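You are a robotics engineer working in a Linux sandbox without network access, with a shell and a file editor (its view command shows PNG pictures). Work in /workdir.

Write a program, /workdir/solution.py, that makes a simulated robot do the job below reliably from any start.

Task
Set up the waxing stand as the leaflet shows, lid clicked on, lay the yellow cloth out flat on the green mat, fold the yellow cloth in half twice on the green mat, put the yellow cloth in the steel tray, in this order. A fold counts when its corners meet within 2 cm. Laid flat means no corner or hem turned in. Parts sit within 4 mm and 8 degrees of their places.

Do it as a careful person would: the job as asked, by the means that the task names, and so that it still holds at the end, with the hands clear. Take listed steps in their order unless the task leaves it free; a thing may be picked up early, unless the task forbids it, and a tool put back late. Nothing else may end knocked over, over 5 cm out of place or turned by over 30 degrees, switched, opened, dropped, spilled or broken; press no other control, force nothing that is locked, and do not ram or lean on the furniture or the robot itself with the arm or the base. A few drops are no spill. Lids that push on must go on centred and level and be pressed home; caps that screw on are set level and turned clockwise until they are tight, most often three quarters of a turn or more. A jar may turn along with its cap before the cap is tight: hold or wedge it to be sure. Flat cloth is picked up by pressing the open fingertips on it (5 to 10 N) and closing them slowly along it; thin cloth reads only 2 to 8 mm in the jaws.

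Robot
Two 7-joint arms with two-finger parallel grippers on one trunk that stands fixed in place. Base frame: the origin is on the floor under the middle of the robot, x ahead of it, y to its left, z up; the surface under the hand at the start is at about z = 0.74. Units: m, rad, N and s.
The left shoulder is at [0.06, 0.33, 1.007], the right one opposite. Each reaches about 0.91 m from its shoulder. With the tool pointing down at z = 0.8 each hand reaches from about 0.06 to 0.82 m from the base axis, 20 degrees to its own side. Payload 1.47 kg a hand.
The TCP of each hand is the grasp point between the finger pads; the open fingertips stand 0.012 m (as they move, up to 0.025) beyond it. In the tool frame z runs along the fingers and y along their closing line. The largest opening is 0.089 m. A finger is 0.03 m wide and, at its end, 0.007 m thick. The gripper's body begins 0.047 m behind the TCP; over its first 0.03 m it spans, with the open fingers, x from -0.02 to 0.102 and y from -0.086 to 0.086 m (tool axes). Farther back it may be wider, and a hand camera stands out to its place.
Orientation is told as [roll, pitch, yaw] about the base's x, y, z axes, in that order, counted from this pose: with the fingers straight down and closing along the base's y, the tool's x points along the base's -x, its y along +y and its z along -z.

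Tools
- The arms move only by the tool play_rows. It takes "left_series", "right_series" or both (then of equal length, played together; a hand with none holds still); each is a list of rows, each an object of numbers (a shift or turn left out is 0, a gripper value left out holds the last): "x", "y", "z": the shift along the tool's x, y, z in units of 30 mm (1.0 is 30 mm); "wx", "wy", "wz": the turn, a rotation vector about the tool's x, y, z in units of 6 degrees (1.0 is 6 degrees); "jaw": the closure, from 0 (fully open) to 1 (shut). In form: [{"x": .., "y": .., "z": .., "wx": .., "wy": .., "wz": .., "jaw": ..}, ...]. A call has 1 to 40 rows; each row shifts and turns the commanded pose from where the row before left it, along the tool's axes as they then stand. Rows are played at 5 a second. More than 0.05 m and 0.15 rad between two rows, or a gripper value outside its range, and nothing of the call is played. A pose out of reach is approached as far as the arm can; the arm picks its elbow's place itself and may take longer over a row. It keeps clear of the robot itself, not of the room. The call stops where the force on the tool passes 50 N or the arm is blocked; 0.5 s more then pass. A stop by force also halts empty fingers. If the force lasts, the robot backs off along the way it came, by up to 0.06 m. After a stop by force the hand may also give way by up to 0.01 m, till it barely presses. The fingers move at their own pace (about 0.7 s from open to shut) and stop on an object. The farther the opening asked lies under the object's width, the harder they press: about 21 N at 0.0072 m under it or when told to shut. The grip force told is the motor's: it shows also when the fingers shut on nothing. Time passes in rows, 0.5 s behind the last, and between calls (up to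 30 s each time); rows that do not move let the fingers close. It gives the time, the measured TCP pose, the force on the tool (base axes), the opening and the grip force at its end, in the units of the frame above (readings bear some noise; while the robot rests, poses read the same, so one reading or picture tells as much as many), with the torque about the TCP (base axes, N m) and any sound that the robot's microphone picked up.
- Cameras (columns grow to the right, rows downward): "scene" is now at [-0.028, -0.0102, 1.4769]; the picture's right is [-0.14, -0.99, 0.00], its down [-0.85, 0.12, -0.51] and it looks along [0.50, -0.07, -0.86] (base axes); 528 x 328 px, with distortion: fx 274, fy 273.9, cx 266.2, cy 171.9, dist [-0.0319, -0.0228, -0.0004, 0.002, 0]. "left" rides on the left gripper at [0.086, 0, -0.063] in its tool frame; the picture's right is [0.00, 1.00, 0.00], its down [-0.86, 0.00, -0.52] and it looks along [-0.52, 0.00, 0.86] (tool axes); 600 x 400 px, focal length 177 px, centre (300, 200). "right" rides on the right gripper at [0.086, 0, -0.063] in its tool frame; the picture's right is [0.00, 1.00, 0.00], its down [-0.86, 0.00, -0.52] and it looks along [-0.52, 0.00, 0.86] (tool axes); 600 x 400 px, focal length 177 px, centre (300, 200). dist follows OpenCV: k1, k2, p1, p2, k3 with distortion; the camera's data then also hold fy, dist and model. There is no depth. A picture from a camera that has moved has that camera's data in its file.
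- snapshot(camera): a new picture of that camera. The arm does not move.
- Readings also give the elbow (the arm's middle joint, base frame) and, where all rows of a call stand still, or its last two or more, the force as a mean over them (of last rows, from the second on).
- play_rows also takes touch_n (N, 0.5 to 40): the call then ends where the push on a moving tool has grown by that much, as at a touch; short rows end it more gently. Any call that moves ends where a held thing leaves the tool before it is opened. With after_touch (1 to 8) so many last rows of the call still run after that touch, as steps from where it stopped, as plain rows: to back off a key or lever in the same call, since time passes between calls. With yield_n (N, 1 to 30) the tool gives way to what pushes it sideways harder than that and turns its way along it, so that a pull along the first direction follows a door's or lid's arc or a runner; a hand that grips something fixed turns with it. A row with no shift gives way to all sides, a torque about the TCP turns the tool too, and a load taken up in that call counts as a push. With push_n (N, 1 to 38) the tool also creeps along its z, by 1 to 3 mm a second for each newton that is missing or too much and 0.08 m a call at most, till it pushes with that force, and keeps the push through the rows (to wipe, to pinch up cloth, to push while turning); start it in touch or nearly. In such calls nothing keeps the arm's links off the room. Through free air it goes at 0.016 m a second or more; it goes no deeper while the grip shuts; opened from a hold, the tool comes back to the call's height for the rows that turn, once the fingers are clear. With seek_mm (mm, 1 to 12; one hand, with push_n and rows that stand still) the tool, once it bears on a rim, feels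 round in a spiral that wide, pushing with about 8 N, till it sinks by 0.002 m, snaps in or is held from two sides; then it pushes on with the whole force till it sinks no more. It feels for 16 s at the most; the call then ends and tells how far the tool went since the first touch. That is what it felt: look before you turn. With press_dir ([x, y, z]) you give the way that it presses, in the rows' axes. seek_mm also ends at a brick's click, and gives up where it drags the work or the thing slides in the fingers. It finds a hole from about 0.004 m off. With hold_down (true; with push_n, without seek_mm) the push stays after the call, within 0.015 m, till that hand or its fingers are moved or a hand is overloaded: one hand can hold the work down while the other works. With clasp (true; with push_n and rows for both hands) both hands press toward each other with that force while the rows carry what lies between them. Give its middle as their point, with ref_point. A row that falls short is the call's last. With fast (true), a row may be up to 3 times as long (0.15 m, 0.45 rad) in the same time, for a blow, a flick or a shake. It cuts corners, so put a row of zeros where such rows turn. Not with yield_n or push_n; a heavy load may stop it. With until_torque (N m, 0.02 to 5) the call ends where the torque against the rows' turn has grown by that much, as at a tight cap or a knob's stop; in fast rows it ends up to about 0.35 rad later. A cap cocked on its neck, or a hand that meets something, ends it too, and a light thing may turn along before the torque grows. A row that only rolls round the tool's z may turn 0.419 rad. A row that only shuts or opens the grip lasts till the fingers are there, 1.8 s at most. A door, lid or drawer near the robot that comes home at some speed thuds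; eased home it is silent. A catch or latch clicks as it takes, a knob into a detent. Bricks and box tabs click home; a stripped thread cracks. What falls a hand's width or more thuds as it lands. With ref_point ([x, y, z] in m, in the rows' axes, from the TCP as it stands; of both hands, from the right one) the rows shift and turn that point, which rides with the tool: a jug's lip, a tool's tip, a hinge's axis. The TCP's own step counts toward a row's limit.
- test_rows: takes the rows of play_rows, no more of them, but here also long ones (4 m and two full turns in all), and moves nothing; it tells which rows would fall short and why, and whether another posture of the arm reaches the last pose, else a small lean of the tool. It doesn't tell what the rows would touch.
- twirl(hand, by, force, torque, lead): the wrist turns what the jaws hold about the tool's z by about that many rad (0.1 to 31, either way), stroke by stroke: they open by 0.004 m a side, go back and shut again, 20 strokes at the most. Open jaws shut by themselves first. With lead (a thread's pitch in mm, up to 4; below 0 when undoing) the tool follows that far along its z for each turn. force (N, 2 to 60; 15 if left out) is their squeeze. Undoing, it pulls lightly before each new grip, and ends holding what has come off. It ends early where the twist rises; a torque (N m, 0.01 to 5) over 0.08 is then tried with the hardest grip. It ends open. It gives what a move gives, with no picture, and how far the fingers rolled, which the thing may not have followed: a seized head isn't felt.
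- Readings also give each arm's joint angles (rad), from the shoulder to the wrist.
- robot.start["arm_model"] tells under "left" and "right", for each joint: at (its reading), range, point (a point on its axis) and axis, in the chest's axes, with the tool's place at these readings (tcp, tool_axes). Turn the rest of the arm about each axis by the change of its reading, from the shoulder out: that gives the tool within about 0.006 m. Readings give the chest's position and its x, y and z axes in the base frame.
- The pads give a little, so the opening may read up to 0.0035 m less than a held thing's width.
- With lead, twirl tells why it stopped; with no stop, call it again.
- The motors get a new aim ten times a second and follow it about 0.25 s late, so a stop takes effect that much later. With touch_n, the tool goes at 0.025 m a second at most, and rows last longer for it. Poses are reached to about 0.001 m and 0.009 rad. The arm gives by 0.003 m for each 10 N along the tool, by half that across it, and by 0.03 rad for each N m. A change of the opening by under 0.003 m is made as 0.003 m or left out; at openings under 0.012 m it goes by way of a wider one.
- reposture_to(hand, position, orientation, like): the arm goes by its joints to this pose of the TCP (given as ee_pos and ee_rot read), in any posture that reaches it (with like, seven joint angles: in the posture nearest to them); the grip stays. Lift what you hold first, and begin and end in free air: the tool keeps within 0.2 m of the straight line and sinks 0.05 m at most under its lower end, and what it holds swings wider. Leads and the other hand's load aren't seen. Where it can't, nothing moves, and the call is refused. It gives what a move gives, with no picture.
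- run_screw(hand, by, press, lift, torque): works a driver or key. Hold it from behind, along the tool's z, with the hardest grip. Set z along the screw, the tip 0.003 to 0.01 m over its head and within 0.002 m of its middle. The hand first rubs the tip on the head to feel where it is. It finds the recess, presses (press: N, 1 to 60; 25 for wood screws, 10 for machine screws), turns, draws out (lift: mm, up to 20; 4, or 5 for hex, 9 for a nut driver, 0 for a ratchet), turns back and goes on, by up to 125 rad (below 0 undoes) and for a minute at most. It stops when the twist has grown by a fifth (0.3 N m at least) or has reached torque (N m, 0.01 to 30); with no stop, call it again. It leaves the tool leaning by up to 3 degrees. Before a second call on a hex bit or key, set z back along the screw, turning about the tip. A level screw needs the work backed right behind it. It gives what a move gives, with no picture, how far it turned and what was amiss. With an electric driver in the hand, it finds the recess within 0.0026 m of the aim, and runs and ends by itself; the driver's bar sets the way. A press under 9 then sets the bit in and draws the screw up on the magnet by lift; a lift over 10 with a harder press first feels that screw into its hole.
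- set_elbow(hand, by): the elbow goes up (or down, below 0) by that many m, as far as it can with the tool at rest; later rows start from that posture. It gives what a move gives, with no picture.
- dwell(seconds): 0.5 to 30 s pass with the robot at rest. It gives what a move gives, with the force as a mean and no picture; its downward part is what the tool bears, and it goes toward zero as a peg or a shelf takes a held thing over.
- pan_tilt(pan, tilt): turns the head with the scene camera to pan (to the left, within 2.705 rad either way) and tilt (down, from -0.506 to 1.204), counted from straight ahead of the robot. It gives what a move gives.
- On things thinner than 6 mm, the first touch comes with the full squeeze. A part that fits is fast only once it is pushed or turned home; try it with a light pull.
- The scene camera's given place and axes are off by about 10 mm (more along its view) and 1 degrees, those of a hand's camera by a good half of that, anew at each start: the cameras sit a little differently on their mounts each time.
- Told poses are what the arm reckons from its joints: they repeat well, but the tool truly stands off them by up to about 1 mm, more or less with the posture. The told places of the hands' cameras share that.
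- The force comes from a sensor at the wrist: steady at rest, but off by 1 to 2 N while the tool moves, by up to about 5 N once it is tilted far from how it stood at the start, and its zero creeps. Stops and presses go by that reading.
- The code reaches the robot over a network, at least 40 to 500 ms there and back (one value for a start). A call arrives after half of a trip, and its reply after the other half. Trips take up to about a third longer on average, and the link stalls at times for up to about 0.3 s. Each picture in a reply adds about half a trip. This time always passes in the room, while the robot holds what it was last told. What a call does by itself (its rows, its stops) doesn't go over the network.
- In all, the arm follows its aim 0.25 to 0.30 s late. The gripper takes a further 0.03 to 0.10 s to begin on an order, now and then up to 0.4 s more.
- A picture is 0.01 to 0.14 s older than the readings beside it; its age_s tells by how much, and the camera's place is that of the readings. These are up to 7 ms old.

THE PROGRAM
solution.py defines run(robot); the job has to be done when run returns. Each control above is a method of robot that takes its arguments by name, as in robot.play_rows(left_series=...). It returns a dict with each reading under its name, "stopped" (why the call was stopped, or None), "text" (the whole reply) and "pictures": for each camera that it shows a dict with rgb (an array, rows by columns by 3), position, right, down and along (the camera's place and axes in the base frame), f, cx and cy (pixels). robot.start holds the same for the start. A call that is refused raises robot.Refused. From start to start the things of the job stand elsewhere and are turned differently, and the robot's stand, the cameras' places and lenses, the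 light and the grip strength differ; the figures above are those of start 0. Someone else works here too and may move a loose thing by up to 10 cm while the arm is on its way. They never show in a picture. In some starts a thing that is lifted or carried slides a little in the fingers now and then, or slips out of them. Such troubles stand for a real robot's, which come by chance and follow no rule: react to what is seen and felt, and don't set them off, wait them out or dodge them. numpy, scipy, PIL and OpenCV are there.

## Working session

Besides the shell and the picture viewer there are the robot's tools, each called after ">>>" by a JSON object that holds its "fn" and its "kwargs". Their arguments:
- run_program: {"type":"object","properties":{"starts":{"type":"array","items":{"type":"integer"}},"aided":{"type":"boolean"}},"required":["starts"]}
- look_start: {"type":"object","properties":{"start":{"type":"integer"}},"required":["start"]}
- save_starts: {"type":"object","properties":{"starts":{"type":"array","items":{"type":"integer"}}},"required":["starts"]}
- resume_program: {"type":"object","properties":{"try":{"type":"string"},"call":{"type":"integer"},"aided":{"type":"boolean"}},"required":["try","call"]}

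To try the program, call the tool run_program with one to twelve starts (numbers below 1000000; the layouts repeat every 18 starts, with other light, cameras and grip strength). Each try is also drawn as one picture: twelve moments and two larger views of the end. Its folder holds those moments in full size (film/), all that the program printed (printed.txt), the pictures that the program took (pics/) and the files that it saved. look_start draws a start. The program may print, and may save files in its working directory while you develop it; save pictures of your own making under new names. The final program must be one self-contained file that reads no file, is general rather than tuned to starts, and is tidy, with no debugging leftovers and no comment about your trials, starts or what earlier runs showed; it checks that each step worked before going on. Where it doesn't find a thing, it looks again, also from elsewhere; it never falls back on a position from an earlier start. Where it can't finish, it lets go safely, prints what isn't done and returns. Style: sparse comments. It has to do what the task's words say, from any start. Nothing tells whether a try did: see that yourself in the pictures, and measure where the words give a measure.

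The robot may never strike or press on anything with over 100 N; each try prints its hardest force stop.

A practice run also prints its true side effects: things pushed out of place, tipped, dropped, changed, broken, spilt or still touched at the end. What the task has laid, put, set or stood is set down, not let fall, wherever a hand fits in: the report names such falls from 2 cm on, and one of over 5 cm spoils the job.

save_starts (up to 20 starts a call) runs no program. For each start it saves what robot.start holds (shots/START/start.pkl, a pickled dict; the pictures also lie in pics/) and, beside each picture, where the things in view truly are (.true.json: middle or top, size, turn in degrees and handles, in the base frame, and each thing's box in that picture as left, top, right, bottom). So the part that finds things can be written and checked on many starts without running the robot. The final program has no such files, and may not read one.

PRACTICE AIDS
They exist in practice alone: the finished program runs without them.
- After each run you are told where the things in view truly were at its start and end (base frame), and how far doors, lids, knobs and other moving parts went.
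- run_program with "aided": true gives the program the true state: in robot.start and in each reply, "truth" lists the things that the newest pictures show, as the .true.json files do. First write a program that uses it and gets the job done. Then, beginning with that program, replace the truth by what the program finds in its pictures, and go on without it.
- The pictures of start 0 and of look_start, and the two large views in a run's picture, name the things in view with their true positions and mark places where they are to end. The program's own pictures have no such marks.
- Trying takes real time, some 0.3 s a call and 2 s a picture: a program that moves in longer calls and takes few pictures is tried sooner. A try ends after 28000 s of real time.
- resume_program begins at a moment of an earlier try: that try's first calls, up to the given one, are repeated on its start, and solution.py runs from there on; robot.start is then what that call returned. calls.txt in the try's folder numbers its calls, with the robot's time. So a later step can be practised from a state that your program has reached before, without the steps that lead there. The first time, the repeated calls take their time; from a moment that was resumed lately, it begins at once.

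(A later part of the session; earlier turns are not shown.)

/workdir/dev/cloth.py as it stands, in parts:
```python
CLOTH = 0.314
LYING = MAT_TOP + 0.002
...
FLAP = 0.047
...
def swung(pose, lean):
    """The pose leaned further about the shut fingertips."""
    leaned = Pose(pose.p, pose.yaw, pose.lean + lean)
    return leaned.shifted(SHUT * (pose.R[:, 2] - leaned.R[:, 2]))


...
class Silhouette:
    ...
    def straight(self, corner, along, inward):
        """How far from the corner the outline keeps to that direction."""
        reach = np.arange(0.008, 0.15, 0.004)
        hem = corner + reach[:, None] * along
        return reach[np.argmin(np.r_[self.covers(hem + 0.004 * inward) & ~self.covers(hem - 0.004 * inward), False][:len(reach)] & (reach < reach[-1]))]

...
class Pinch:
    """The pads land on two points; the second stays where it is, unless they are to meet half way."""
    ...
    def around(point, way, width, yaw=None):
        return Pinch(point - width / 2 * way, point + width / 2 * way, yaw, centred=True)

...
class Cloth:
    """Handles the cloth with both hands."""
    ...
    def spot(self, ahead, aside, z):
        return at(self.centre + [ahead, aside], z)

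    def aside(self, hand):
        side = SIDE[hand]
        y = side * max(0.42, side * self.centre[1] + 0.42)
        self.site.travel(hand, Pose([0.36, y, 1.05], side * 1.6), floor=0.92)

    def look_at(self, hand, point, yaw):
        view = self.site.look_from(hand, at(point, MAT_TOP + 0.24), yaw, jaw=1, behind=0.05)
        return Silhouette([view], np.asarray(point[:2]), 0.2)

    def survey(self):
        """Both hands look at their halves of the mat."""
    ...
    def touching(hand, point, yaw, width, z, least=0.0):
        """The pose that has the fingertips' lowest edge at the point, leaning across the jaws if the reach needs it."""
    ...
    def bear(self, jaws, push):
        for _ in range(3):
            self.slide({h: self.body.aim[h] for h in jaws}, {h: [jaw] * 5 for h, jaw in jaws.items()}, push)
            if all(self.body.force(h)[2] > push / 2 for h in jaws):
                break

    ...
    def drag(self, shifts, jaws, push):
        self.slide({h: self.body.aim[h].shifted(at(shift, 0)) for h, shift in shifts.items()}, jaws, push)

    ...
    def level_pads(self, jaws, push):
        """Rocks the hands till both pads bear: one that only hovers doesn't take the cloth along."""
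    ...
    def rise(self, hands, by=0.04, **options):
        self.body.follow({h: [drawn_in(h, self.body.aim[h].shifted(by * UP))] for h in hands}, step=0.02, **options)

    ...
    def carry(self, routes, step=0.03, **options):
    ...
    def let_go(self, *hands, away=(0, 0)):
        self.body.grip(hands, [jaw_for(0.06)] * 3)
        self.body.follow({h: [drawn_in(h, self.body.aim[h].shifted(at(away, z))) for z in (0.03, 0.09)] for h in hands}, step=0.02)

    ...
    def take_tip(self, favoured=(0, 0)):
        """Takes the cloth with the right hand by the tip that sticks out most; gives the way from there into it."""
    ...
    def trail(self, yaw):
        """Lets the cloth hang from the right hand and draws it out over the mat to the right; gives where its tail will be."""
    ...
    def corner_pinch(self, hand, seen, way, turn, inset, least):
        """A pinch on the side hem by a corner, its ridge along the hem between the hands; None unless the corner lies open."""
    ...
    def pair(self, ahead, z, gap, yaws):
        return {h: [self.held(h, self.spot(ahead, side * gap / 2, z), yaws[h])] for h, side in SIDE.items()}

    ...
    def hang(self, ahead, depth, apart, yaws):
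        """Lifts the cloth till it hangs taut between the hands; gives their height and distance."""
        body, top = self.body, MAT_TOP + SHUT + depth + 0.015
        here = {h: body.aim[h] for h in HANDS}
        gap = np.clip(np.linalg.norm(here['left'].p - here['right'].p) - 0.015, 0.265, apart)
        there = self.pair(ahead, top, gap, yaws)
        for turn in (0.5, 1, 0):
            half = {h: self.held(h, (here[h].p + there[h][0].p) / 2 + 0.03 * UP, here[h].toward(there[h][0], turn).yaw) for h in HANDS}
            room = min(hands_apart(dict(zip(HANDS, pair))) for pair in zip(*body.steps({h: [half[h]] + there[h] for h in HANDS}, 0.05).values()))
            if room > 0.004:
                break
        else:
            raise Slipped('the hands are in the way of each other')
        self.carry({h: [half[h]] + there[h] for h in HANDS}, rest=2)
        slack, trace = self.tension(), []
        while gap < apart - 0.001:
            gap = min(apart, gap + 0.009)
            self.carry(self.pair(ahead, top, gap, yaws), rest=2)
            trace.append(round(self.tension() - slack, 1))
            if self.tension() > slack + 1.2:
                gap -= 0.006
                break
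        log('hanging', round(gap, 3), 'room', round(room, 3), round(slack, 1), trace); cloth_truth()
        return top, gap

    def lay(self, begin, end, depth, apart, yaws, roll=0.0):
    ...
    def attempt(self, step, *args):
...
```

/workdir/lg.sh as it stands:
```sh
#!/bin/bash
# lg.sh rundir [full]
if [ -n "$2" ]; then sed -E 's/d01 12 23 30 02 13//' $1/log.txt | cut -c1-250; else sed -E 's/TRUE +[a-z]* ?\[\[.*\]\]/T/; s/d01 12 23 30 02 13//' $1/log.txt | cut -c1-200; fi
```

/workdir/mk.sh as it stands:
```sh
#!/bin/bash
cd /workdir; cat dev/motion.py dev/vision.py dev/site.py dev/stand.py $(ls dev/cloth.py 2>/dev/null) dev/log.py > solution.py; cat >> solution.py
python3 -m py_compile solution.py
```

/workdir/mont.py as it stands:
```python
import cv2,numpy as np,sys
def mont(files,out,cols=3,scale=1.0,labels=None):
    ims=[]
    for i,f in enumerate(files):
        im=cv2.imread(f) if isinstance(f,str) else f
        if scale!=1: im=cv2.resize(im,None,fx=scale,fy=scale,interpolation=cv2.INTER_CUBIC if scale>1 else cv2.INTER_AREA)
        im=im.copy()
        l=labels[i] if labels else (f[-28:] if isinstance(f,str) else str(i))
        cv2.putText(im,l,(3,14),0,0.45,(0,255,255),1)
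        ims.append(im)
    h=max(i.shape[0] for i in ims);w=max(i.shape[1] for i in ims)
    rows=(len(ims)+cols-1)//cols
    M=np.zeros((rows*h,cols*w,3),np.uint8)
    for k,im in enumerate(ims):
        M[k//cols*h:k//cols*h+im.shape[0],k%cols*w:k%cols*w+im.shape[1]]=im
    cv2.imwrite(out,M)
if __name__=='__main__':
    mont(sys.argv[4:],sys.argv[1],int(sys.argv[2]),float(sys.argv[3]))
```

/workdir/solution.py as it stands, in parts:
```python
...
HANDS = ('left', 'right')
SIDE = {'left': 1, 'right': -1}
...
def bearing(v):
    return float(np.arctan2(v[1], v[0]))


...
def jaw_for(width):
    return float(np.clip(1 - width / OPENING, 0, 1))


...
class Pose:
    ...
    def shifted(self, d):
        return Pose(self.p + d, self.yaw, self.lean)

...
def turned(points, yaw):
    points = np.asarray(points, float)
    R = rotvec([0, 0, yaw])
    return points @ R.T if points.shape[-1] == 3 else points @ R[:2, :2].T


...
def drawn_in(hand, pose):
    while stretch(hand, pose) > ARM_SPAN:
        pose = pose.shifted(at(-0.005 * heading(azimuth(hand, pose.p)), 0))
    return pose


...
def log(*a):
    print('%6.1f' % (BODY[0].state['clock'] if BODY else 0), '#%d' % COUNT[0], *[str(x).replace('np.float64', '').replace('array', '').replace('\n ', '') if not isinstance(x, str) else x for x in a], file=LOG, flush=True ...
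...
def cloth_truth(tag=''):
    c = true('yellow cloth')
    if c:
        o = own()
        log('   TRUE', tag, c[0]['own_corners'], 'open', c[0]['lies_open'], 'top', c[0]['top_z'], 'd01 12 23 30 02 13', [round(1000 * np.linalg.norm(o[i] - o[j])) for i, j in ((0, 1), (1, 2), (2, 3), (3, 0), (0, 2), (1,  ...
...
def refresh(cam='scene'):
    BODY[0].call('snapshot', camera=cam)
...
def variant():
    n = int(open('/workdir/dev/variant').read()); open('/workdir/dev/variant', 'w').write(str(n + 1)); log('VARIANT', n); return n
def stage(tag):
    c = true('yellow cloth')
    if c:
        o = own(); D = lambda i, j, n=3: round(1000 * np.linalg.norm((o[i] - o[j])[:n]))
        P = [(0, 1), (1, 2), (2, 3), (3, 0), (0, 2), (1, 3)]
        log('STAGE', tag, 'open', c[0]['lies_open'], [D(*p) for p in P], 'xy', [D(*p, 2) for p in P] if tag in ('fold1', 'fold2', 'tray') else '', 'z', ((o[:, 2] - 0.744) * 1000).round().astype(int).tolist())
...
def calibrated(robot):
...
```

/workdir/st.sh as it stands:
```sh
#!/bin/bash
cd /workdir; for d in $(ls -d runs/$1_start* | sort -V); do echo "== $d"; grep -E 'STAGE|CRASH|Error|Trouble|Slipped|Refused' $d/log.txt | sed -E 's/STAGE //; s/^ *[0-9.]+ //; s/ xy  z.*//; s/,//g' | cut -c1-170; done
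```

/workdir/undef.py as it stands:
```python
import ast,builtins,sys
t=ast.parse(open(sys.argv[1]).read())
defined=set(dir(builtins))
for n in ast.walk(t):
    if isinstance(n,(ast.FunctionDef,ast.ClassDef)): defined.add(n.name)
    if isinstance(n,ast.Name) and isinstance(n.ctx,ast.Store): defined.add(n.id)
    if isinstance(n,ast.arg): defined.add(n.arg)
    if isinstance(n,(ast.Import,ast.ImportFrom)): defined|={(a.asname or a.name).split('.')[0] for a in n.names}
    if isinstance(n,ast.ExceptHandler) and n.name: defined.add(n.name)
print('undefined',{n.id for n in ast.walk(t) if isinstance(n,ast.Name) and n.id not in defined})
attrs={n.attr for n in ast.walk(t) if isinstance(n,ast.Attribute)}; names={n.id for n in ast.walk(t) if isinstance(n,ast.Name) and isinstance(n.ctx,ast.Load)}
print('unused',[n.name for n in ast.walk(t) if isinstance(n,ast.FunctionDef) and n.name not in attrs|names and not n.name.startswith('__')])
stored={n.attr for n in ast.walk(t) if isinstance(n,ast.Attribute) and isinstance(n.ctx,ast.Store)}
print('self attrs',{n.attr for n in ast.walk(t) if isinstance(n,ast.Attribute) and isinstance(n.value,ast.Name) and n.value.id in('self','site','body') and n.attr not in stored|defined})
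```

```bash
cd /workdir; for n in $(seq 36 95); do r=$(printf %03d $n); ds=$(ls -d runs/${r}_start* 2>/dev/null); d=$(echo $ds | cut -d' ' -f1); echo "$r n=$(echo $ds | wc -w) $(for x in $ds; do grep -oE 'open [01]\.[0-9]+' $x/log.txt | awk '{print $2}' | sort -n | tail -1; done | tr '\n' ' ') | $(sed -n '/^def run(robot)/,$p' $d/solution.py | tail -n +2 | tr -s ' \n' ' ' | cut -c1-10,60-260)"; done | cut -c1-260
```

```text
036 n=6 0.27 0.85 0.89 0.37 0.83 0.9  |  b=Body(romat) views=site.study_mat('left');site.note_leaflet(views);site.park('left') site.study_mat('right');site.park('right');checkpoint(site,'calibrated');log(site.mat,site.leaflet) c=Cloth(site) if not c.o
037 n=1 0.97  |  b,site,c=share',seen.share,seen.whole);cloth_truth();show(seen) for h,side in SIDE.items(): tip,ins=seen.tip(unit([1,side]));ins=-unit([1,side]);log(tip,ins) c.drag(h,tip+0.045*ins,np.array([0.005,side*(0.04 if
038 n=12 0.25 0.28 0.26 0.27 0.3 0.27 0.3 0.28 0.28 0.29 0.25 0.28  |  b=Body(romat) views=site.study_mat('left');site.note_leaflet(views);site.park('left') site.study_mat('right');site.park('right');checkpoint(site,'calibrated');log(site.mat,site.leaflet) c=C
039 n=1 0.27  |  b,site,c=_heap() here=b.aim['right'] c.carry({'right':[c.held('right',at(here.p,1.0),here.yaw),c.held('right',at(here.p+[-0.05,0,0],1.22),here.yaw)]},step=0.04,rest=3);refresh();cloth_truth('hang') c.carry({'ri
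040 n=1 0.32  |  b,site,c=l() assert c.take_tip('left', way, c.spot(-0.08, 0.08, 0), 0.8, 0.015, 0.06) c.lay(-0.13, 0.1, 0.28, 0.33, 0.6) c.let_go('left') assert c.take_tip('left', np.array([-1.0, 0]), c.spot(-0.06, 0, 0), 1.57
041 n=1 0.51  |  b,site,c=il(-0.35,0.84) assert c.take_tip('left', [0, 1], hand + [0, 0.3], 0.8, 0.015, 0.06) c.lay(-0.19, 0.12, 0.27, 0.33, 0.45) c.let_go('left') assert c.take_tip('left', np.array([-1.0, 0]), c.spot(-0.06, 0,
042 n=1 0.79  |  b,site,c=n_up() c.survey();refresh() 
043 n=1 0.86  |  b,site,c= c.relay(seen,VAR) c.survey() 
044 n=1 0.93  |  b,site,c= c.relay(seen,VAR) c.survey() 
045 n=1 0.96  |  b,site,c= c.relay(seen,VAR) c.survey() 
046 n=1 0.79  |  b,site,c= c.relay(seen,VAR) c.survey() 
047 n=1 0.79  |  b,site,c= c.spread(seen) seen=c.survey();log(seen.corners()) assert c.fold_once(seen) seen=c.survey() 
048 n=1 0.98  |  b,site,c= c.spread(seen) seen=c.survey();log(seen.corners()) assert c.fold_once(seen) seen=c.survey() 
049 n=1 0.5  |  b,site,c= c.fold_again(seen) seen=c.survey() 
050 n=1 0.49  |  b,site,c=ar='right','left' meets = seen.corners(begin=0.015, end=0.07)[1] hem, fold = (meets[2] + meets[3]) / 2, (meets[0] + meets[1]) / 2 ahead = unit(fold - hem) hem, fold = seen.crossing(hem, -ahead), seen.c
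051 n=1 0.49  |  b,site,c=vey() near,far='right','left' meets = seen.corners(begin=0.015, end=0.07)[1] hem, fold = (meets[2] + meets[3]) / 2, (meets[0] + meets[1]) / 2 ahead = unit(fold - hem) hem, fold = seen.crossing(hem, -ah
052 n=1 0.49  |  b,site,c=vey() near,far='right','left' meets = seen.corners(begin=0.015, end=0.07)[1] hem, fold = (meets[2] + meets[3]) / 2, (meets[0] + meets[1]) / 2 ahead = unit(fold - hem) hem, fold = seen.crossing(hem, -ah
053 n=1 0.49  |  b,site,c=vey() near,far='right','left' meets = seen.corners(begin=0.015, end=0.07)[1] hem, fold = (meets[2] + meets[3]) / 2, (meets[0] + meets[1]) / 2 ahead = unit(fold - hem) hem, fold = seen.crossing(hem, -ah
054 n=1 0.49  |  b,site,c=vey() assert c.fold_again(seen,**[dict(back=0.026,lean=0.15),dict(back=0.02,lean=0.22)][v]) seen=c.survey() 
055 n=1 0.49  |  b,site,c=vey() assert c.fold_again(seen,**[dict(back=0.026,lean=0.15),dict(back=0.02,lean=0.22)][v]) seen=c.survey() 
056 n=1 0.26  |  b,site,c=,-0.431,0.0]) c.let_go(*HANDS) seen=c.survey() c.aside('left'); c.find_tray() assert c.stow(seen) site.look_from('right',at(c.tray,1.0),jaw=1,behind=0.06); cloth_truth('end') 
057 n=12 0.79 0.49 0.69 0.78 0.74 0.96 0.79 0.52 0.49 0.99 0.98 0.69  |  b=Body(romat) views=site.study_mat('left');site.note_leaflet(views);site.park('left') site.study_mat('right');site.park('right');checkpoint(site,'calibrated');log(site.mat,site.leaflet) c
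058 n=1  |  v=variant '057_start3') v%=3 near,inward=(np.array([0.5146,-0.0992]),np.array([-0.1896,-0.9819])) if site.mat[1]<0 else (np.array([0.5274,0.0643]),np.array([-0.1601,-0.9871])) w,push,n,deep=[(0.04,10,1,0.042),(
059 n=1  |  v=variant '057_start3') v%=3 near,inward=(np.array([0.5146,-0.0992]),np.array([-0.1896,-0.9819])) if site.mat[1]<0 else (np.array([0.5274,0.0643]),np.array([-0.1601,-0.9871])) w,push,n,deep=[(0.04,10,1,0.042),(
060 n=1  |  v=variant '057_start3') v%=3 near,inward=(np.array([0.5146,-0.0992]),np.array([-0.1896,-0.9819])) if site.mat[1]<0 else (np.array([0.5274,0.0643]),np.array([-0.1601,-0.9871])) w,push,n,deep=[(0.04,10,1,0.042),(
061 n=1 0.38  |  v=variant '057_start3') v%=3 near,inward=(np.array([0.5146,-0.0992]),np.array([-0.1896,-0.9819])) if site.mat[1]<0 else (np.array([0.5274,0.0643]),np.array([-0.1601,-0.9871])) w,push,n,deep=[(0.04,10,1,0.042),(
062 n=1 0.38  |  v=variant '057_start3') v%=3 near,inward=(np.array([0.5146,-0.0992]),np.array([-0.1896,-0.9819])) if site.mat[1]<0 else (np.array([0.5274,0.0643]),np.array([-0.1601,-0.9871])) w,push,n,deep=[(0.04,10,1,0.042),(
063 n=1 0.38  |  v=variant '057_start3') v%=3 near,inward=(np.array([0.5146,-0.0992]),np.array([-0.1896,-0.9819])) if site.mat[1]<0 else (np.array([0.5274,0.0643]),np.array([-0.1601,-0.9871])) w,push,n,deep=[(0.04,10,1,0.042),(
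064 n=1 0.99  |  b,site,c=ht'); p=own()[3][:2]; cloth_truth() def peek(): site.travel(h,Pose(at(p+[0.0,-0.0],0.80),-4.0),floor=0.82,jaw=1); site.look(h); cloth_truth() site.travel(h,Pose(at(p+[0.0,-0.0],0.80),-2.4),floor=0.80,j
065 n=1 0.99  |  b,site,c=).mean(0)[:2] h='right' for w,f in ((0,4),(0,8),(0.012,8)): c.press({h:c.touching(h,m+[0,-0.05],-2.4,w,LYING+0.004)},{h:jaw_for(w)},f); log('pressed',w,f,b.force(h),b.aim[h].p); c.rise([h]) P={} for h,
066 n=1 0.99  |  v=variantight'); o=own()[:,:2]; p=o[3]; out=unit(o[3]-o[1]) h='right' def peek(): site.travel(h,Pose(at(p+0.02*out,0.80),-4.0),floor=0.82,jaw=1); site.look(h); cloth_truth() if v==0: q=p-0.05*out site.travel(h,
067 n=1 0.99  |  v=variantight'); o=own()[:,:2]; p=o[3]; out=unit(o[3]-o[1]) h='right' def peek(): site.travel(h,Pose(at(p+0.02*out,0.80),-4.0),floor=0.82,jaw=1); site.look(h); cloth_truth() if v==0: q=p-0.05*out site.travel(h,
068 n=1 0.29  |  v=variantefresh('right'); refresh(); cloth_truth(); p=own()[3]; log(b.aim['right'].p) if v==0: c.carry({'right':[Pose([0.45,-0.1,1.0],-np.pi)]},step=0.03) else: c.let_go('left'); c.aside('left') c.carry({'right
069 n=1 0.38  |  v=variantefresh('right'); refresh(); cloth_truth(); p=own()[3]; log(b.aim['right'].p) if b.width('left')<0.01: c.let_go('left') c.aside('left') c.carry({'right':[b.aim['right'].raised(1.0),Pose([0.45,-0.1,1.0],
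070 n=1 0.19  |  v=variantefresh('right'); refresh(); cloth_truth(); p=own()[3]; log(b.aim['right'].p) if b.width('left')<0.01: c.let_go('left') c.aside('left') c.carry({'right':[b.aim['right'].raised(1.0),Pose([0.45,-0.1,1.0],
071 n=7 0.87 0.46 0.45 0.41 0.91 0.41 0.93  |  b=Body(romat) views=site.study_mat('left');site.note_leaflet(views);site.park('left') site.study_mat('right');site.park('right');checkpoint(site,'calibrated');log(site.mat,site.leaflet) c=Cloth(site) if not c.o
072 n=7 0.98 0.96 0.94 0.97 0.86 0.89 0.49  |  b=Body(romat) views=site.study_mat('left');site.note_leaflet(views);site.park('left') site.study_mat('right');site.park('right');checkpoint(site,'calibrated');log(site.mat,site.leaflet) c=Cloth(site) for attemp
073 n=1 0.39  |  v=variant; w=b.width(h); j=jaw_for(0.04); a=b.aim[h] jaws=np.linspace(j,1,9)[1:]; push=7; goal=a if v==1: jaws=np.repeat(np.linspace(j,1,12)[1:],3) if v==2: push=12; c.bear({h:j},push) if v==3: push=3.5; c.bear
074 n=1 0.39  |  v=variant; w=b.width(h); j=jaw_for(0.04); a=b.aim[h] jaws=np.linspace(j,1,9)[1:]; push=7; goal=a if v==1: jaws=np.repeat(np.linspace(j,1,12)[1:],3) if v==2: push=12; c.bear({h:j},push) if v==3: push=3.5; c.bear
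075 n=1 0.38  |  v=variant; w=b.width(h); j=jaw_for(0.04); a=b.aim[h] jaws=np.linspace(j,1,9)[1:]; push=7; goal=a if v==1: jaws=np.repeat(np.linspace(j,1,12)[1:],3) if v==2: push=12; c.bear({h:j},push) if v==3: push=3.5; c.bear
076 n=1 0.39  |  v=variant; w=b.width(h); j=jaw_for(0.04); a=b.aim[h] jaws=np.linspace(j,1,9)[1:]; push=7; goal=a if v==1: jaws=np.repeat(np.linspace(j,1,12)[1:],3) if v==2: push=12; c.bear({h:j},push) if v==3: push=3.5; c.bear
077 n=1 0.39  |  v=variant; w=b.width(h); j=jaw_for(0.04); a=b.aim[h] jaws=np.linspace(j,1,9)[1:]; push=7; goal=a if v==1: jaws=np.repeat(np.linspace(j,1,12)[1:],3) if v==2: push=12; c.bear({h:j},push) if v==3: push=3.5; c.bear
078 n=1 0.39  |  v=variant; w=b.width(h); j=jaw_for(0.04); a=b.aim[h] jaws=np.linspace(j,1,9)[1:]; push=7; goal=a if v==1: jaws=np.repeat(np.linspace(j,1,12)[1:],3) if v==2: push=12; c.bear({h:j},push) if v==3: push=3.5; c.bear
079 n=1 0.38  |  v=variant; w=b.width(h); j=jaw_for(0.04); a=b.aim[h] jaws=np.linspace(j,1,9)[1:]; push=7; goal=a if v==1: jaws=np.repeat(np.linspace(j,1,12)[1:],3) if v==2: push=12; c.bear({h:j},push) if v==3: push=3.5; c.bear
080 n=1  |  v=variant; j=jaw_for(0.04); a=b.aim[h]; inward=-a.R[:2,0]; tip=a.p[:2]-0.042*inward jaws=np.linspace(j,1,9)[1:]; push=7; goal=None def again(p): c.rise([h],0.015); pose=c.pinch_pose(h,p,LYING+0.004,site.cloud()
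081 n=1  |  v=variant; j=jaw_for(0.04); a=b.aim[h]; inward=-a.R[:2,0]; tip=a.p[:2]-0.042*inward jaws=np.linspace(j,1,9)[1:]; push=7; goal=None def again(p): c.rise([h],0.015); pose=c.pinch_pose(h,p,LYING+0.004,site.cloud()
082 n=1  |  v=variant; j=jaw_for(0.04); a=b.aim[h]; inward=-a.R[:2,0]; tip=a.p[:2]-0.042*inward jaws=np.linspace(j,1,9)[1:]; push=7; goal=None def again(p): c.rise([h],0.015); pose=c.pinch_pose(h,p,LYING+0.004,site.cloud()
083 n=1  |  v=variant; j=jaw_for(0.04); a=b.aim[h]; inward=-a.R[:2,0]; tip=a.p[:2]-0.042*inward jaws=np.linspace(j,1,9)[1:]; push=7; goal=None def again(p): c.rise([h],0.015); pose=c.pinch_pose(h,p,LYING+0.004,site.cloud()
084 n=1  |  v=variant; j=jaw_for(0.04); a=b.aim[h]; inward=-a.R[:2,0]; tip=a.p[:2]-0.042*inward jaws=np.linspace(j,1,9)[1:]; push=7; goal=None def again(p): c.rise([h],0.015); pose=c.pinch_pose(h,p,LYING+0.004,site.cloud()
085 n=1  |  v=variant; j=jaw_for(0.04); a=b.aim[h]; inward=-a.R[:2,0]; tip=a.p[:2]-0.042*inward jaws=np.linspace(j,1,9)[1:]; push=7; goal=None def again(p): c.rise([h],0.015); pose=c.pinch_pose(h,p,LYING+0.004,site.cloud()
086 n=1  |  v=variant; j=jaw_for(0.04); a=b.aim[h]; inward=-a.R[:2,0]; tip=a.p[:2]-0.042*inward jaws=np.linspace(j,1,9)[1:]; push=7; goal=None def again(p): c.rise([h],0.015); pose=c.pinch_pose(h,p,LYING+0.004,site.cloud()
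087 n=1  |  v=variant; j=jaw_for(0.04); a=b.aim[h]; inward=-a.R[:2,0]; tip=a.p[:2]-0.042*inward jaws=np.linspace(j,1,9)[1:]; push=7; goal=None def again(p): c.rise([h],0.015); pose=c.pinch_pose(h,p,LYING+0.004,site.cloud()
088 n=1 0.98  |  b,site,c=een=c.survey() c.fold_once(seen); seen=c.survey(); stage('fold1') c.fold_again(seen); seen=c.survey(); stage('fold2') 
089 n=1 0.98  |  b,site,c=een=c.survey() c.fold_once(seen); seen=c.survey(); stage('fold1') c.fold_again(seen); seen=c.survey(); stage('fold2') 
090 n=12 0.96 0.56 0.6 0.56 0.93 0.69 0.68 0.7 0.81 0.58 0.67 0.93  |  b=Body(romat) views=site.study_mat('left');site.note_leaflet(views);site.park('left') site.study_mat('right');site.park('right');checkpoint(site,'calibrated');log(site.mat,site.leaflet) c=C
091 n=1 0.88  |  b,site,c=een=c.survey() for i,holder,push in ((3,'left',5),(2,'right',5),(3,'left',10)): tips,m=seen.corners(); mid=m.mean(0); w=unit(m[i]-mid) c.wipe(holder,mid-0.05*w,m[i]-0.11*w,m[i]+0.025*w,push) seen=c.sur
092 n=1 0.88  |  b,site,c=og([(j['range']) for j in robot.start['arm_model']['right']['joints']] if 'arm_model' in robot.start and 'joints' in robot.start['arm_model']['right'] else robot.start.get('arm_model',{}).get('right'))
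093 n=1 0.9  |  b,site,c=een=c.survey() tips,m=seen.corners(); mid=m.mean(0) P=lambda i,d=0.027: m[i]+d*unit(mid-m[i]) c.pull({'left':P(0,0.04),'right':P(3)},{'left':np.array([0.03,0]),'right':np.array([-0.012,0])},18) seen=c.
094 n=1 0.91  |  b,site,c=een=c.survey() c.spread(seen) seen=c.survey(); stage('spread') 
095 n=12 0.41 0.93 0.42 0.8 0.92 0.41 0.75 0.94 0.42 0.87 0.42 0.95  |  b,site,c=.survey(); stage('open_up') if ok and seen.share>0.8: c.attempt(c.smooth,seen); seen=c.survey(); stage('smooth') 
```

```bash
cd /workdir; sed -n '/    def relay/,/    def square_up/p' runs/046_start0/solution.py | head -60; for r in 043 044 045 046; do grep -E 'VAR *=' runs/${r}_start0/solution.py; done; sed -n '/    def wipe/,/^    def [a-v]/p' runs/091_start9/solution.py; ./lg.sh runs/091_start9 | head -40; ./lg.sh runs/093_start9 | head -40; ./st.sh 072
```

```text
    def relay(self, seen, variant):
        tips = {h: seen.tip([1, side]) for h, side in SIDE.items()}
        hem = {h: turned(inward, side * np.pi / 4) for (h, (_, inward)), side in zip(tips.items(), (1, -1))}
        down = {h: turned(inward, -side * np.pi / 4) for (h, (_, inward)), side in zip(tips.items(), (1, -1))}
        log('variant', variant, tips, hem)
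        if variant == 0:
            pinches = {h: Pinch.inside(*tips[h], -0.012, 0.03, SIDE[h] * 2.36) for h in HANDS}
            inset, yaw, out = (0.021, 0.021), 2.36, (1, 1)
        elif variant == 1:
            pinches = {h: Pinch.inside(*tips[h], 0.012, 0.052, SIDE[h] * 2.36) for h in HANDS}
            inset, yaw, out = (0.037, 0.037), 2.36, (1, 1)
        elif variant == 2:
            pinches = {h: Pinch.inside(tips[h][0] + 0.008 * down[h], hem[h], 0.014, 0.054, SIDE[h] * 3.14) for h in HANDS}
            inset, yaw, out = (0.008, 0.054), 3.14, (0, 1)
        else:
            pinches = {h: Pinch.inside(tips[h][0] + 0.035 * hem[h], down[h], -0.008, 0.03, SIDE[h] * 1.57) for h in HANDS}
            inset, yaw, out = (0.03, 0.035), 1.57, (1, 0)
        if not self.pinch(pinches):
            self.let_go(*HANDS)
            return False
        end = CLOTH / 2 - inset[0]
        gap = self.lay(-0.16, end, CLOTH, CLOTH - 2 * inset[1] - 0.004, yaw, low=0.795)
        self.carry(self.pair(end + 0.015, 0.787, gap, yaw))
        self.carry(self.pair(end, 0.772, gap, yaw), step=0.006)
        self.bear({h: 1 for h in HANDS}, 3); cloth_truth('down')
        width = pinches['left'].width
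        self.slide({h: unit([out[0], side * out[1]]) * width / 2 for h, side in SIDE.items()},
                   {h: np.linspace(jaw_for(0.012), jaw_for(width), 8) for h in HANDS}, 3)
        self.rise(HANDS)
        return True

    def square_up(self, seen):
VAR=2
VAR=1
VAR=0
VAR=3
    def wipe(self, holder, anchor, begin, end, push=5, widths=(0.0, 0.0)):
        """One hand holds the cloth down while the other strokes it outward."""
        hand, way = HANDS[holder == 'left'], unit(end - begin)
        cloud, options = self.site.cloud(), []
        for stroke in self.wiping(hand, begin, way, widths[0]):
            for yaw in np.arange(8) * np.pi / 4:
                hold = self.touching(holder, anchor, own_yaw(holder, anchor, yaw), 0, LYING + 0.004)
                room = min(hands_apart({holder: hold, hand: stroke}), self.site.room(hold, 0, cloud),
                           self.site.room(stroke.shifted(at(end - begin, 0)), widths[1], cloud))
                cost = strain(holder, hold) + strain(hand, stroke) + 0.2 * abs(hold.yaw - self.body.aim[holder].yaw) + 0.2 * abs(stroke.yaw - self.body.aim[hand].yaw)
                options.append((cost + 500 * max(0, 0.02 - room), len(options), {holder: hold, hand: stroke}))
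        cost, _, poses = min(options)
        log('wipe', holder, round(cost, 2))
        self.press(poses, {holder: 1, hand: jaw_for(widths[0])}, push)
        count = int(np.linalg.norm(end - begin) / 0.012)
        jaws = np.linspace(jaw_for(widths[0]), jaw_for(widths[1]), count)
        for part in np.array_split(jaws, 3):
            self.drag({holder: np.zeros(2), hand: (end - begin) / 3}, {holder: [1] * len(part), hand: part}, push)
            log('  force', self.body.force(hand), self.body.force(holder)); cloth_truth()
        self.rise(HANDS)

    def surplus(self, hand, way, outward):
 399.7 #0 CHECKPOINT 
 401.4 #3 survey 0.903 True blunt [7. 2. 6. 5.] sides [313. 283. 296. 292.]
 401.4 #3    T open 0.88 top 0.76  [290, 287, 310, 285, 406, 421]
 401.4 #3 wipe left 0.95
 413.3 #7    >> play_rows ['stopped in row 6 (right hand): the force on the tool passed its limit at 50 N (the readings are from after the stop); the commanded pose is now the measured one']
 417.1 #9   force [-1.9  4.8 13. ] [-1.2  1.5  3.6]
 417.1 #9    T open 0.87 top 0.766  [292, 279, 307, 279, 399, 419]
 418.9 #10   force [7.7 7.6 4.8] [-4.2 -2.5  4.7]
 418.9 #10    T open 0.78 top 0.765  [261, 247, 298, 263, 355, 400]
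 420.3 #11    elbow right -0.18 play_rows
 420.3 #11    >> play_rows ['stopped in row 5 (right hand): the arm was blocked; the commanded pose is now the measured one']
 420.3 #11   force [-1.1 -1.3 -1.4] [2.1 0.8 0. ]
 420.3 #11    T open 0.66 top 0.776  [249, 150, 298, 267, 345, 329]
 430.9 #15 survey 0.677 True blunt [12.  3.  4. 33.] sides [301. 280. 244. 180.]
 430.9 #15    T open 0.66 top 0.776  [249, 149, 298, 267, 345, 328]
 430.9 #15 STAGE wipe open 0.66 [249, 149, 298, 267, 345, 328] xy  z [0, 23, 11, 0]
 430.9 #15 wipe right 2.16
 444.2 #20   force [ 2.8 -2.3  5.2] [-2.1 -0.5  5.4]
 444.2 #20    T open 0.69 top 0.776  [258, 151, 300, 259, 355, 324]
 446.0 #21   force [ 2.9 -2.8  5.8] [-2.3 -0.6  5.2]
 446.0 #21    T open 0.7 top 0.773  [251, 179, 302, 235, 363, 321]
 447.6 #22   force [ 6.2 -4.3  4.6] [-2.1  1.4  3.5]
 447.6 #22    T open 0.67 top 0.765  [255, 196, 299, 221, 379, 309]
 453.5 #26 survey 0.685 True blunt [ 6.  3. 27.  4.] sides [275. 257. 277. 195.]
 453.5 #26    T open 0.66 top 0.77  [254, 191, 274, 223, 361, 306]
 453.5 #26 STAGE wipe open 0.66 [254, 191, 274, 223, 361, 306] xy  z [13, 15, 8, 2]
 453.5 #26 wipe left 20.94
 466.6 #29    >> play_rows ['left hand out of reach, approached as far as the arm can: row 19 (row 19: the arm would meet the other arm; short by 0.007 m and 0.14 rad)']
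 467.8 #30    >> play_rows ['left hand out of reach, approached as far as the arm can: row 2 (row 2: the arm would meet the other arm; short by 0.006 m and 0.07 rad)']
 468.6 #31    >> play_rows ['left hand out of reach, approached as far as the arm can: row 1 (row 1: the arm would meet the other arm; short by 0.016 m and 0.017 rad)']
 473.8 #34    >> play_rows ['stopped in row 3 (right hand): the force on the tool passed its limit at 50 N (the readings are from after the stop); the commanded pose is now the measured one']
 475.6 #35   force [3.6 5.1 8.4] [ 0.   0.  -0.5]
 475.6 #35    T open 0.66 top 0.769  [250, 196, 274, 219, 355, 312]
 477.4 #36   force [ 3.5  6.7 10.6] [ 0.1  0.1 -0.2]
 477.4 #36    T open 0.62 top 0.771  [240, 208, 252, 214, 346, 300]
 479.1 #37   force [3.1 6.7 9.9] [-4.6  4.6 13.7]
 479.1 #37    T open 0.6 top 0.775  [255, 194, 225, 209, 332, 293]
 480.1 #38    elbow right -0.09 play_rows
 487.0 #41 survey 0.621 True blunt [ 3.  4. 15.  7.] sides [231. 227. 276. 215.]
 487.0 #41    T open 0.59 top 0.776  [251, 187, 227, 207, 329, 288]
 399.7 #0 CHECKPOINT 
 401.3 #3 survey 0.902 True blunt [7. 2. 7. 5.] sides [312. 282. 296. 291.]
 401.3 #3    T open 0.88 top 0.76  [290, 287, 310, 285, 406, 421]
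 401.3 #3 pull 2.27 [(1.57, ([-0.  , -0.22])), (-2.36, ([-0.08, -0.08]))]
 410.3 #7    >> play_rows ['stopped in row 4 (right hand): the force on the tool passed its limit at 50 N (the readings are from after the stop); the commanded pose is now the measured one']
 411.3 #8    >> play_rows ['stopped in row 3 (right hand): the force on the tool passed its limit at 50 N (the readings are from after the stop); the commanded pose is now the measured one']
 412.3 #9    >> play_rows ['stopped in row 3 (right hand): the force on the tool passed its limit at 50 N (the readings are from after the stop); the commanded pose is now the measured one']
 413.4 #10    >> play_rows ['stopped in row 3 (right hand): the force on the tool passed its limit at 50 N (the readings are from after the stop); the commanded pose is now the measured one']
 413.4 #10   force [0.1 1.  1.4] [ 0.2 -0.4  0.6]
 413.4 #10    T open 0.88 top 0.761  [289, 297, 312, 284, 419, 417]
 414.8 #11    >> play_rows ['stopped in row 4 (right hand): the force on the tool passed its limit at 50 N (the readings are from after the stop); the commanded pose is now the measured one']
 414.8 #11   force [-1.   0.3  2.1] [ 1.7  2.  15.8]
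 414.8 #11    T open 0.88 top 0.762  [285, 307, 314, 284, 423, 417]
 416.1 #12    >> play_rows ['left hand out of reach, approached as far as the arm can: row 1 (row 1: the arm is stretched; short by 0.004 m and 0.0 rad)', 'stopped in row 2 (right hand): the force on 
 416.1 #12   force [0.  0.1 1.6] [-0.4  0.5  6.1]
 416.1 #12    T open 0.88 top 0.762  [285, 308, 313, 284, 423, 417]
 417.5 #13    T open 0.88 top 0.762  [284, 308, 312, 284, 423, 417]
 423.6 #17 survey 0.903 True blunt [7. 2. 9. 3.] sides [313. 277. 290. 311.]
 423.6 #17    T open 0.88 top 0.762  [284, 308, 312, 284, 423, 417]
 423.6 #17 STAGE pull open 0.88 [284, 308, 312, 284, 423, 417] xy  z [0, 4, 7, 0]
 423.6 #17 pull 0.0 [(1.57, ([-0., -0.])), (-1.57, ([-0.,  0.]))]
 427.0 #18    elbow left -0.1 play_rows
 433.1 #22   force [-11.4   2.7  17.4] [ 3.4 -6.5 18.7]
 433.1 #22    T open 0.88 top 0.763  [284, 308, 310, 288, 422, 419]
 434.5 #23   force [-12.4   0.5  16.9] [ 7.6 -4.3 18.2]
 434.5 #23    T open 0.9 top 0.762  [284, 308, 308, 296, 422, 424]
 435.9 #24   force [-13.3   0.9  18.4] [10.1 -4.3 16.6]
 435.9 #24    T open 0.9 top 0.762  [284, 307, 308, 297, 421, 425]
 437.0 #25    T open 0.89 top 0.765  [285, 307, 311, 292, 423, 421]
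 440.0 #28 survey 0.918 True blunt [7. 3. 8. 3.] sides [312. 287. 289. 310.]
 440.0 #28    T open 0.89 top 0.765  [285, 307, 311, 292, 423, 421]
 440.0 #28 STAGE pull open 0.89 [285, 307, 311, 292, 423, 421] xy  z [0, 4, 7, 0]
 440.0 #28 pull 1.1 [(1.57, ([-0., -0.])), (-2.36, ([-0.1, -0.1]))]
 445.8 #31    >> play_rows ['stopped in row 4 (right hand): the force on the tool passed its limit at 50 N (the readings are from after the stop); the commanded pose is now the measured one']
 446.9 #32    >> play_rows ['stopped in row 3 (right hand): the force on the tool passed its limit at 50 N (the readings are from after the stop); the commanded pose is now the measured one']
 447.6 #33    >> play_rows ['stopped in row 1 (right hand): the force on the tool passed its limit at 50 N (the readings are from after the stop); the commanded pose is now the measured one']
 448.7 #34    >> play_rows ['stopped in row 4 (right hand): the force on the tool passed its limit at 50 N (the readings are from after the stop); the commanded pose is now the measured one']
 448.7 #34   force [-0.2  1.1  1.9] [1.  0.3 1.1]
 448.7 #34    T open 0.9 top 0.762  [287, 306, 311, 289, 421, 422]
 449.8 #35    >> play_rows ['stopped in row 3 (right hand): the force on the tool passed its limit at 50 N (the readings are from after the stop); the commanded pose is now the measured one']
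== runs/072_start1
#109 rough open 0.7 [192 299 270 231 352 343]
#136 spread open 0.98 [315 313 315 306 447 436]
== runs/072_start3
#117 rough open 0.42 [106 167 194 158 129 264]
#191 rough open 0.69 [288 173 244 182 275 357]
#218 spread open 0.86 [269 252 240 302 349 399]
#242 spread open 0.8 [263 224 216 285 312 377]
== runs/072_start4
#82 slipped the cloth slipped out of the fingers
#154 rough open 0.61 [135 244 177 220 264 292]
#183 spread open 0.87 [300 312 314 248 393 434]
#210 spread open 0.89 [284 307 316 282 408 432]
== runs/072_start9
#70 slipped the cloth slipped out of the fingers
#146 rough open 0.49 [180 111 186 135 210 230]
#154 slipped the hands are in the way of each other
== runs/072_start10
#88 rough open 0.46 [121 205 242 148 206 264]
#173 rough open 0.7 [177 210 247 286 321 324]
#199 spread open 0.96 [309 297 300 305 422 434]
== runs/072_start13
#108 rough open 0.65 [210 279 270 218 341 344]
#148 spread open 0.94 [317 301 315 296 441 429]
#169 spread missed open 0.94 [303 289 311 297 437 412]
== runs/072_start17
#86 rough open 0.74 [178 308 263 234 341 347]
#111 spread open 0.97 [300 316 318 308 442 436]
#138 spread open 0.93 [311 315 299 296 446 417]
```

```bash
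cd /workdir; python3 sr.py 6 0.47 072 2>&1 | tail -1;  python3 sr.py 6 0.47 $(ls -d runs/072_* | sed 's/runs\///; s/start//; s/$/:0,1,2/') 091_9 
```

```text
(no output)
```

View /workdir/v/a.png

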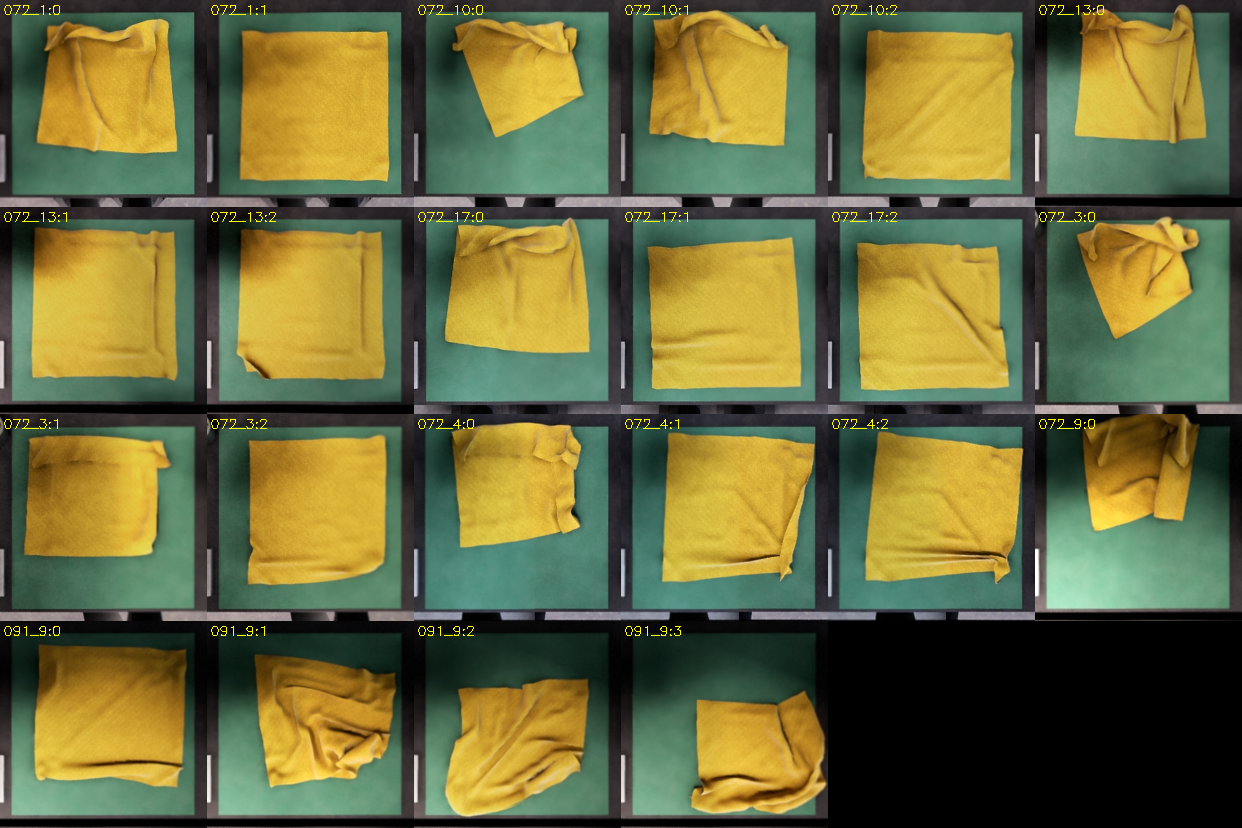

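```bash
cd /workdir; cat > dev/run_pass.py <<'EOF'
GRASPS = {'a': (0.023, 0.023, 45, 0.038), 'a2': (0.032, 0.015, 45, 0.038), 'c': (0.031, 0.013, 0, 0.038), 'b': (0.024, 0.024, 135, 0.04), 'F': (0.013, 0.032, 90, 0.038)}
def rough(self, twists):
    end, turn = self.end, self.end * np.pi / 4
    self.aside('left')
    inward = self.take_tip()
    face_up = self.body.aim['right'].yaw + np.pi / 2 - bearing(inward)
    for twist in twists:
        tail = self.trail(face_up + twist)
        seen = self.look_at('left', tail, np.pi / 2)
        pinch = self.corner_pinch('left', seen, [0, 1], turn, 0.013, 0.05)
        if not pinch and twist == twists[-1]:
            tip, inw = seen.tip([0, 1])
            pinch = Pinch.around(tip + 0.04 * inw, turned(inw, -turn), 0.04, np.pi / 2 + turn)
        if pinch and self.pinch({'left': pinch}):
            break
        self.aside('left')
    else:
        return False
    yaws = {'left': np.pi / 2 + turn, 'right': self.body.aim['right'].yaw}
    self.lay(0.19 * end, -0.11 * end, 0.26, 0.36, yaws, -0.8 * end * (twist * end < 0))
    self.let_go('right', away=(-0.01 * end, -0.07))
    seen = self.look_at('right', self.spot(0.07 * end, -0.02, 0), turn - np.pi / 2); cloth_truth('kite')
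    pinch = self.corner_pinch('right', seen, [end, -0.3], turn, 0.015, 0.04)
    if not (pinch and self.pinch({'right': pinch})):
        return False
    yaws = {h: side * np.pi / 2 for h, side in SIDE.items()}
    gap = self.lay(0.21 * end, -0.09 * end, CLOTH - FLAP, CLOTH - 0.03, yaws)
    self.carry(self.pair(-0.14 * end, 0.785, gap, yaws))
    self.let_go(*HANDS, away=(-0.01 * end, 0))
    return True
def spread(self, seen, end, kind, lean):
    u, v, angle, width = GRASPS[kind]
    pinches, yaws, outward = {}, {}, {}
    c, s = np.cos(np.radians(angle)), np.sin(np.radians(angle))
    for h, side in SIDE.items():
        corner, hems = seen.corner([end, side])
        along, inward = hems[::side * end]
        log('tip', corner, along, inward, [round(1000 * x) for x in (seen.straight(corner, along, inward), seen.straight(corner, inward, along))])
        yaws[h] = side * {45: np.pi / 2 + end * np.pi / 4, 0: np.pi, 90: np.pi / 2, 135: np.pi / 2 - end * np.pi / 4}[angle]
        pinches[h] = Pinch.around(corner + u * inward + v * along, c * inward + s * along, width, yaws[h])
        outward[h] = np.array([end * s, side * c]) * (angle != 135)
    if not self.pinch(pinches): return False
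    inner = np.array([u, v]) + width / 2 * np.array([c, s]) * (angle != 135)
    stop, apart = end * (CLOTH / 2 - inner[1] - 0.012), CLOTH - 2 * inner[0] - 0.016 * (angle == 135)
    self.least_gap = apart - 0.03
    gap = self.lay(-0.2 * end, stop - 0.04 * end, CLOTH - inner[1] + 0.015, apart + 0.006, yaws)
    self.least_gap = 0.265
    low = {h: self.touching(h, self.spot(stop, side * gap / 2, 0)[:2], yaws[h], 0, LYING + 0.003) for h, side in SIDE.items()}
    for back, above in ((-0.008, 0.025), (0.004, 0.003)):
        self.carry({h: [drawn_in(h, swung(p, lean * outward[h]).shifted([-back * end, 0, above + 0.012 * lean]))] for h, p in low.items()}, step=0.01)
    self.carry({h: [p.shifted([-0.004 * end, 0, 0])] for h, p in low.items()})
    refresh('left'); cloth_truth('landed')
    self.bear({h: 1 for h in HANDS}, 7)
    for begin, opening in ((0, 0.02), (0.02, width + 0.012)):
        jaws = np.linspace(jaw_for(max(begin, 0.012)), jaw_for(opening), 5 if opening < 0.03 else 8)
        self.drag({h: outward[h] * (opening - begin) / 2 for h in HANDS}, {h: jaws for h in HANDS}, 7)
        if not begin:
            self.level_pads({h: jaws[-1] for h in HANDS}, 7)
    self.drag({h: np.array([0.016 * end, side * 0.004]) for h, side in SIDE.items()}, {h: [jaws[-1]] * 4 for h in HANDS}, 7)
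    self.rise(HANDS)
    return True
Cloth.rough, Cloth.spread, Cloth.least_gap = rough, spread, 0.265
@guarded
def run(robot):
    import os
    b,site,c=calibrated(robot); log('cwd', os.getcwd())
    k=variant()
    ok=c.attempt(c.rough,(1.3,0.9,1.6)); seen=c.survey(); stage('rough')
    kinds=list(GRASPS); end=c.end
    for i in range(5):
        if seen.share<0.6: break
        kind=kinds[(k+i)%5]
        done=c.attempt(c.spread,seen,end,kind,0.4*(kind!='F')+0.9*(kind=='F')); seen=c.survey(); stage('%s%+d'%(kind,end))
        if done and 0.46<site.mat[0]<0.6: end=-end
EOF
sed -i 's/- 0.015, 0.265, apart)/- 0.015, self.least_gap, apart)/' dev/cloth.py; echo 0 > dev/variant; ./mk.sh < dev/run_pass.py; python3 undef.py solution.py
```

```text
undefined set()
unused ['verbose', 'on_level', 'set_up', 'find_tray', 'stow', 'lay_out', 'fold_twice']
self attrs set()
```

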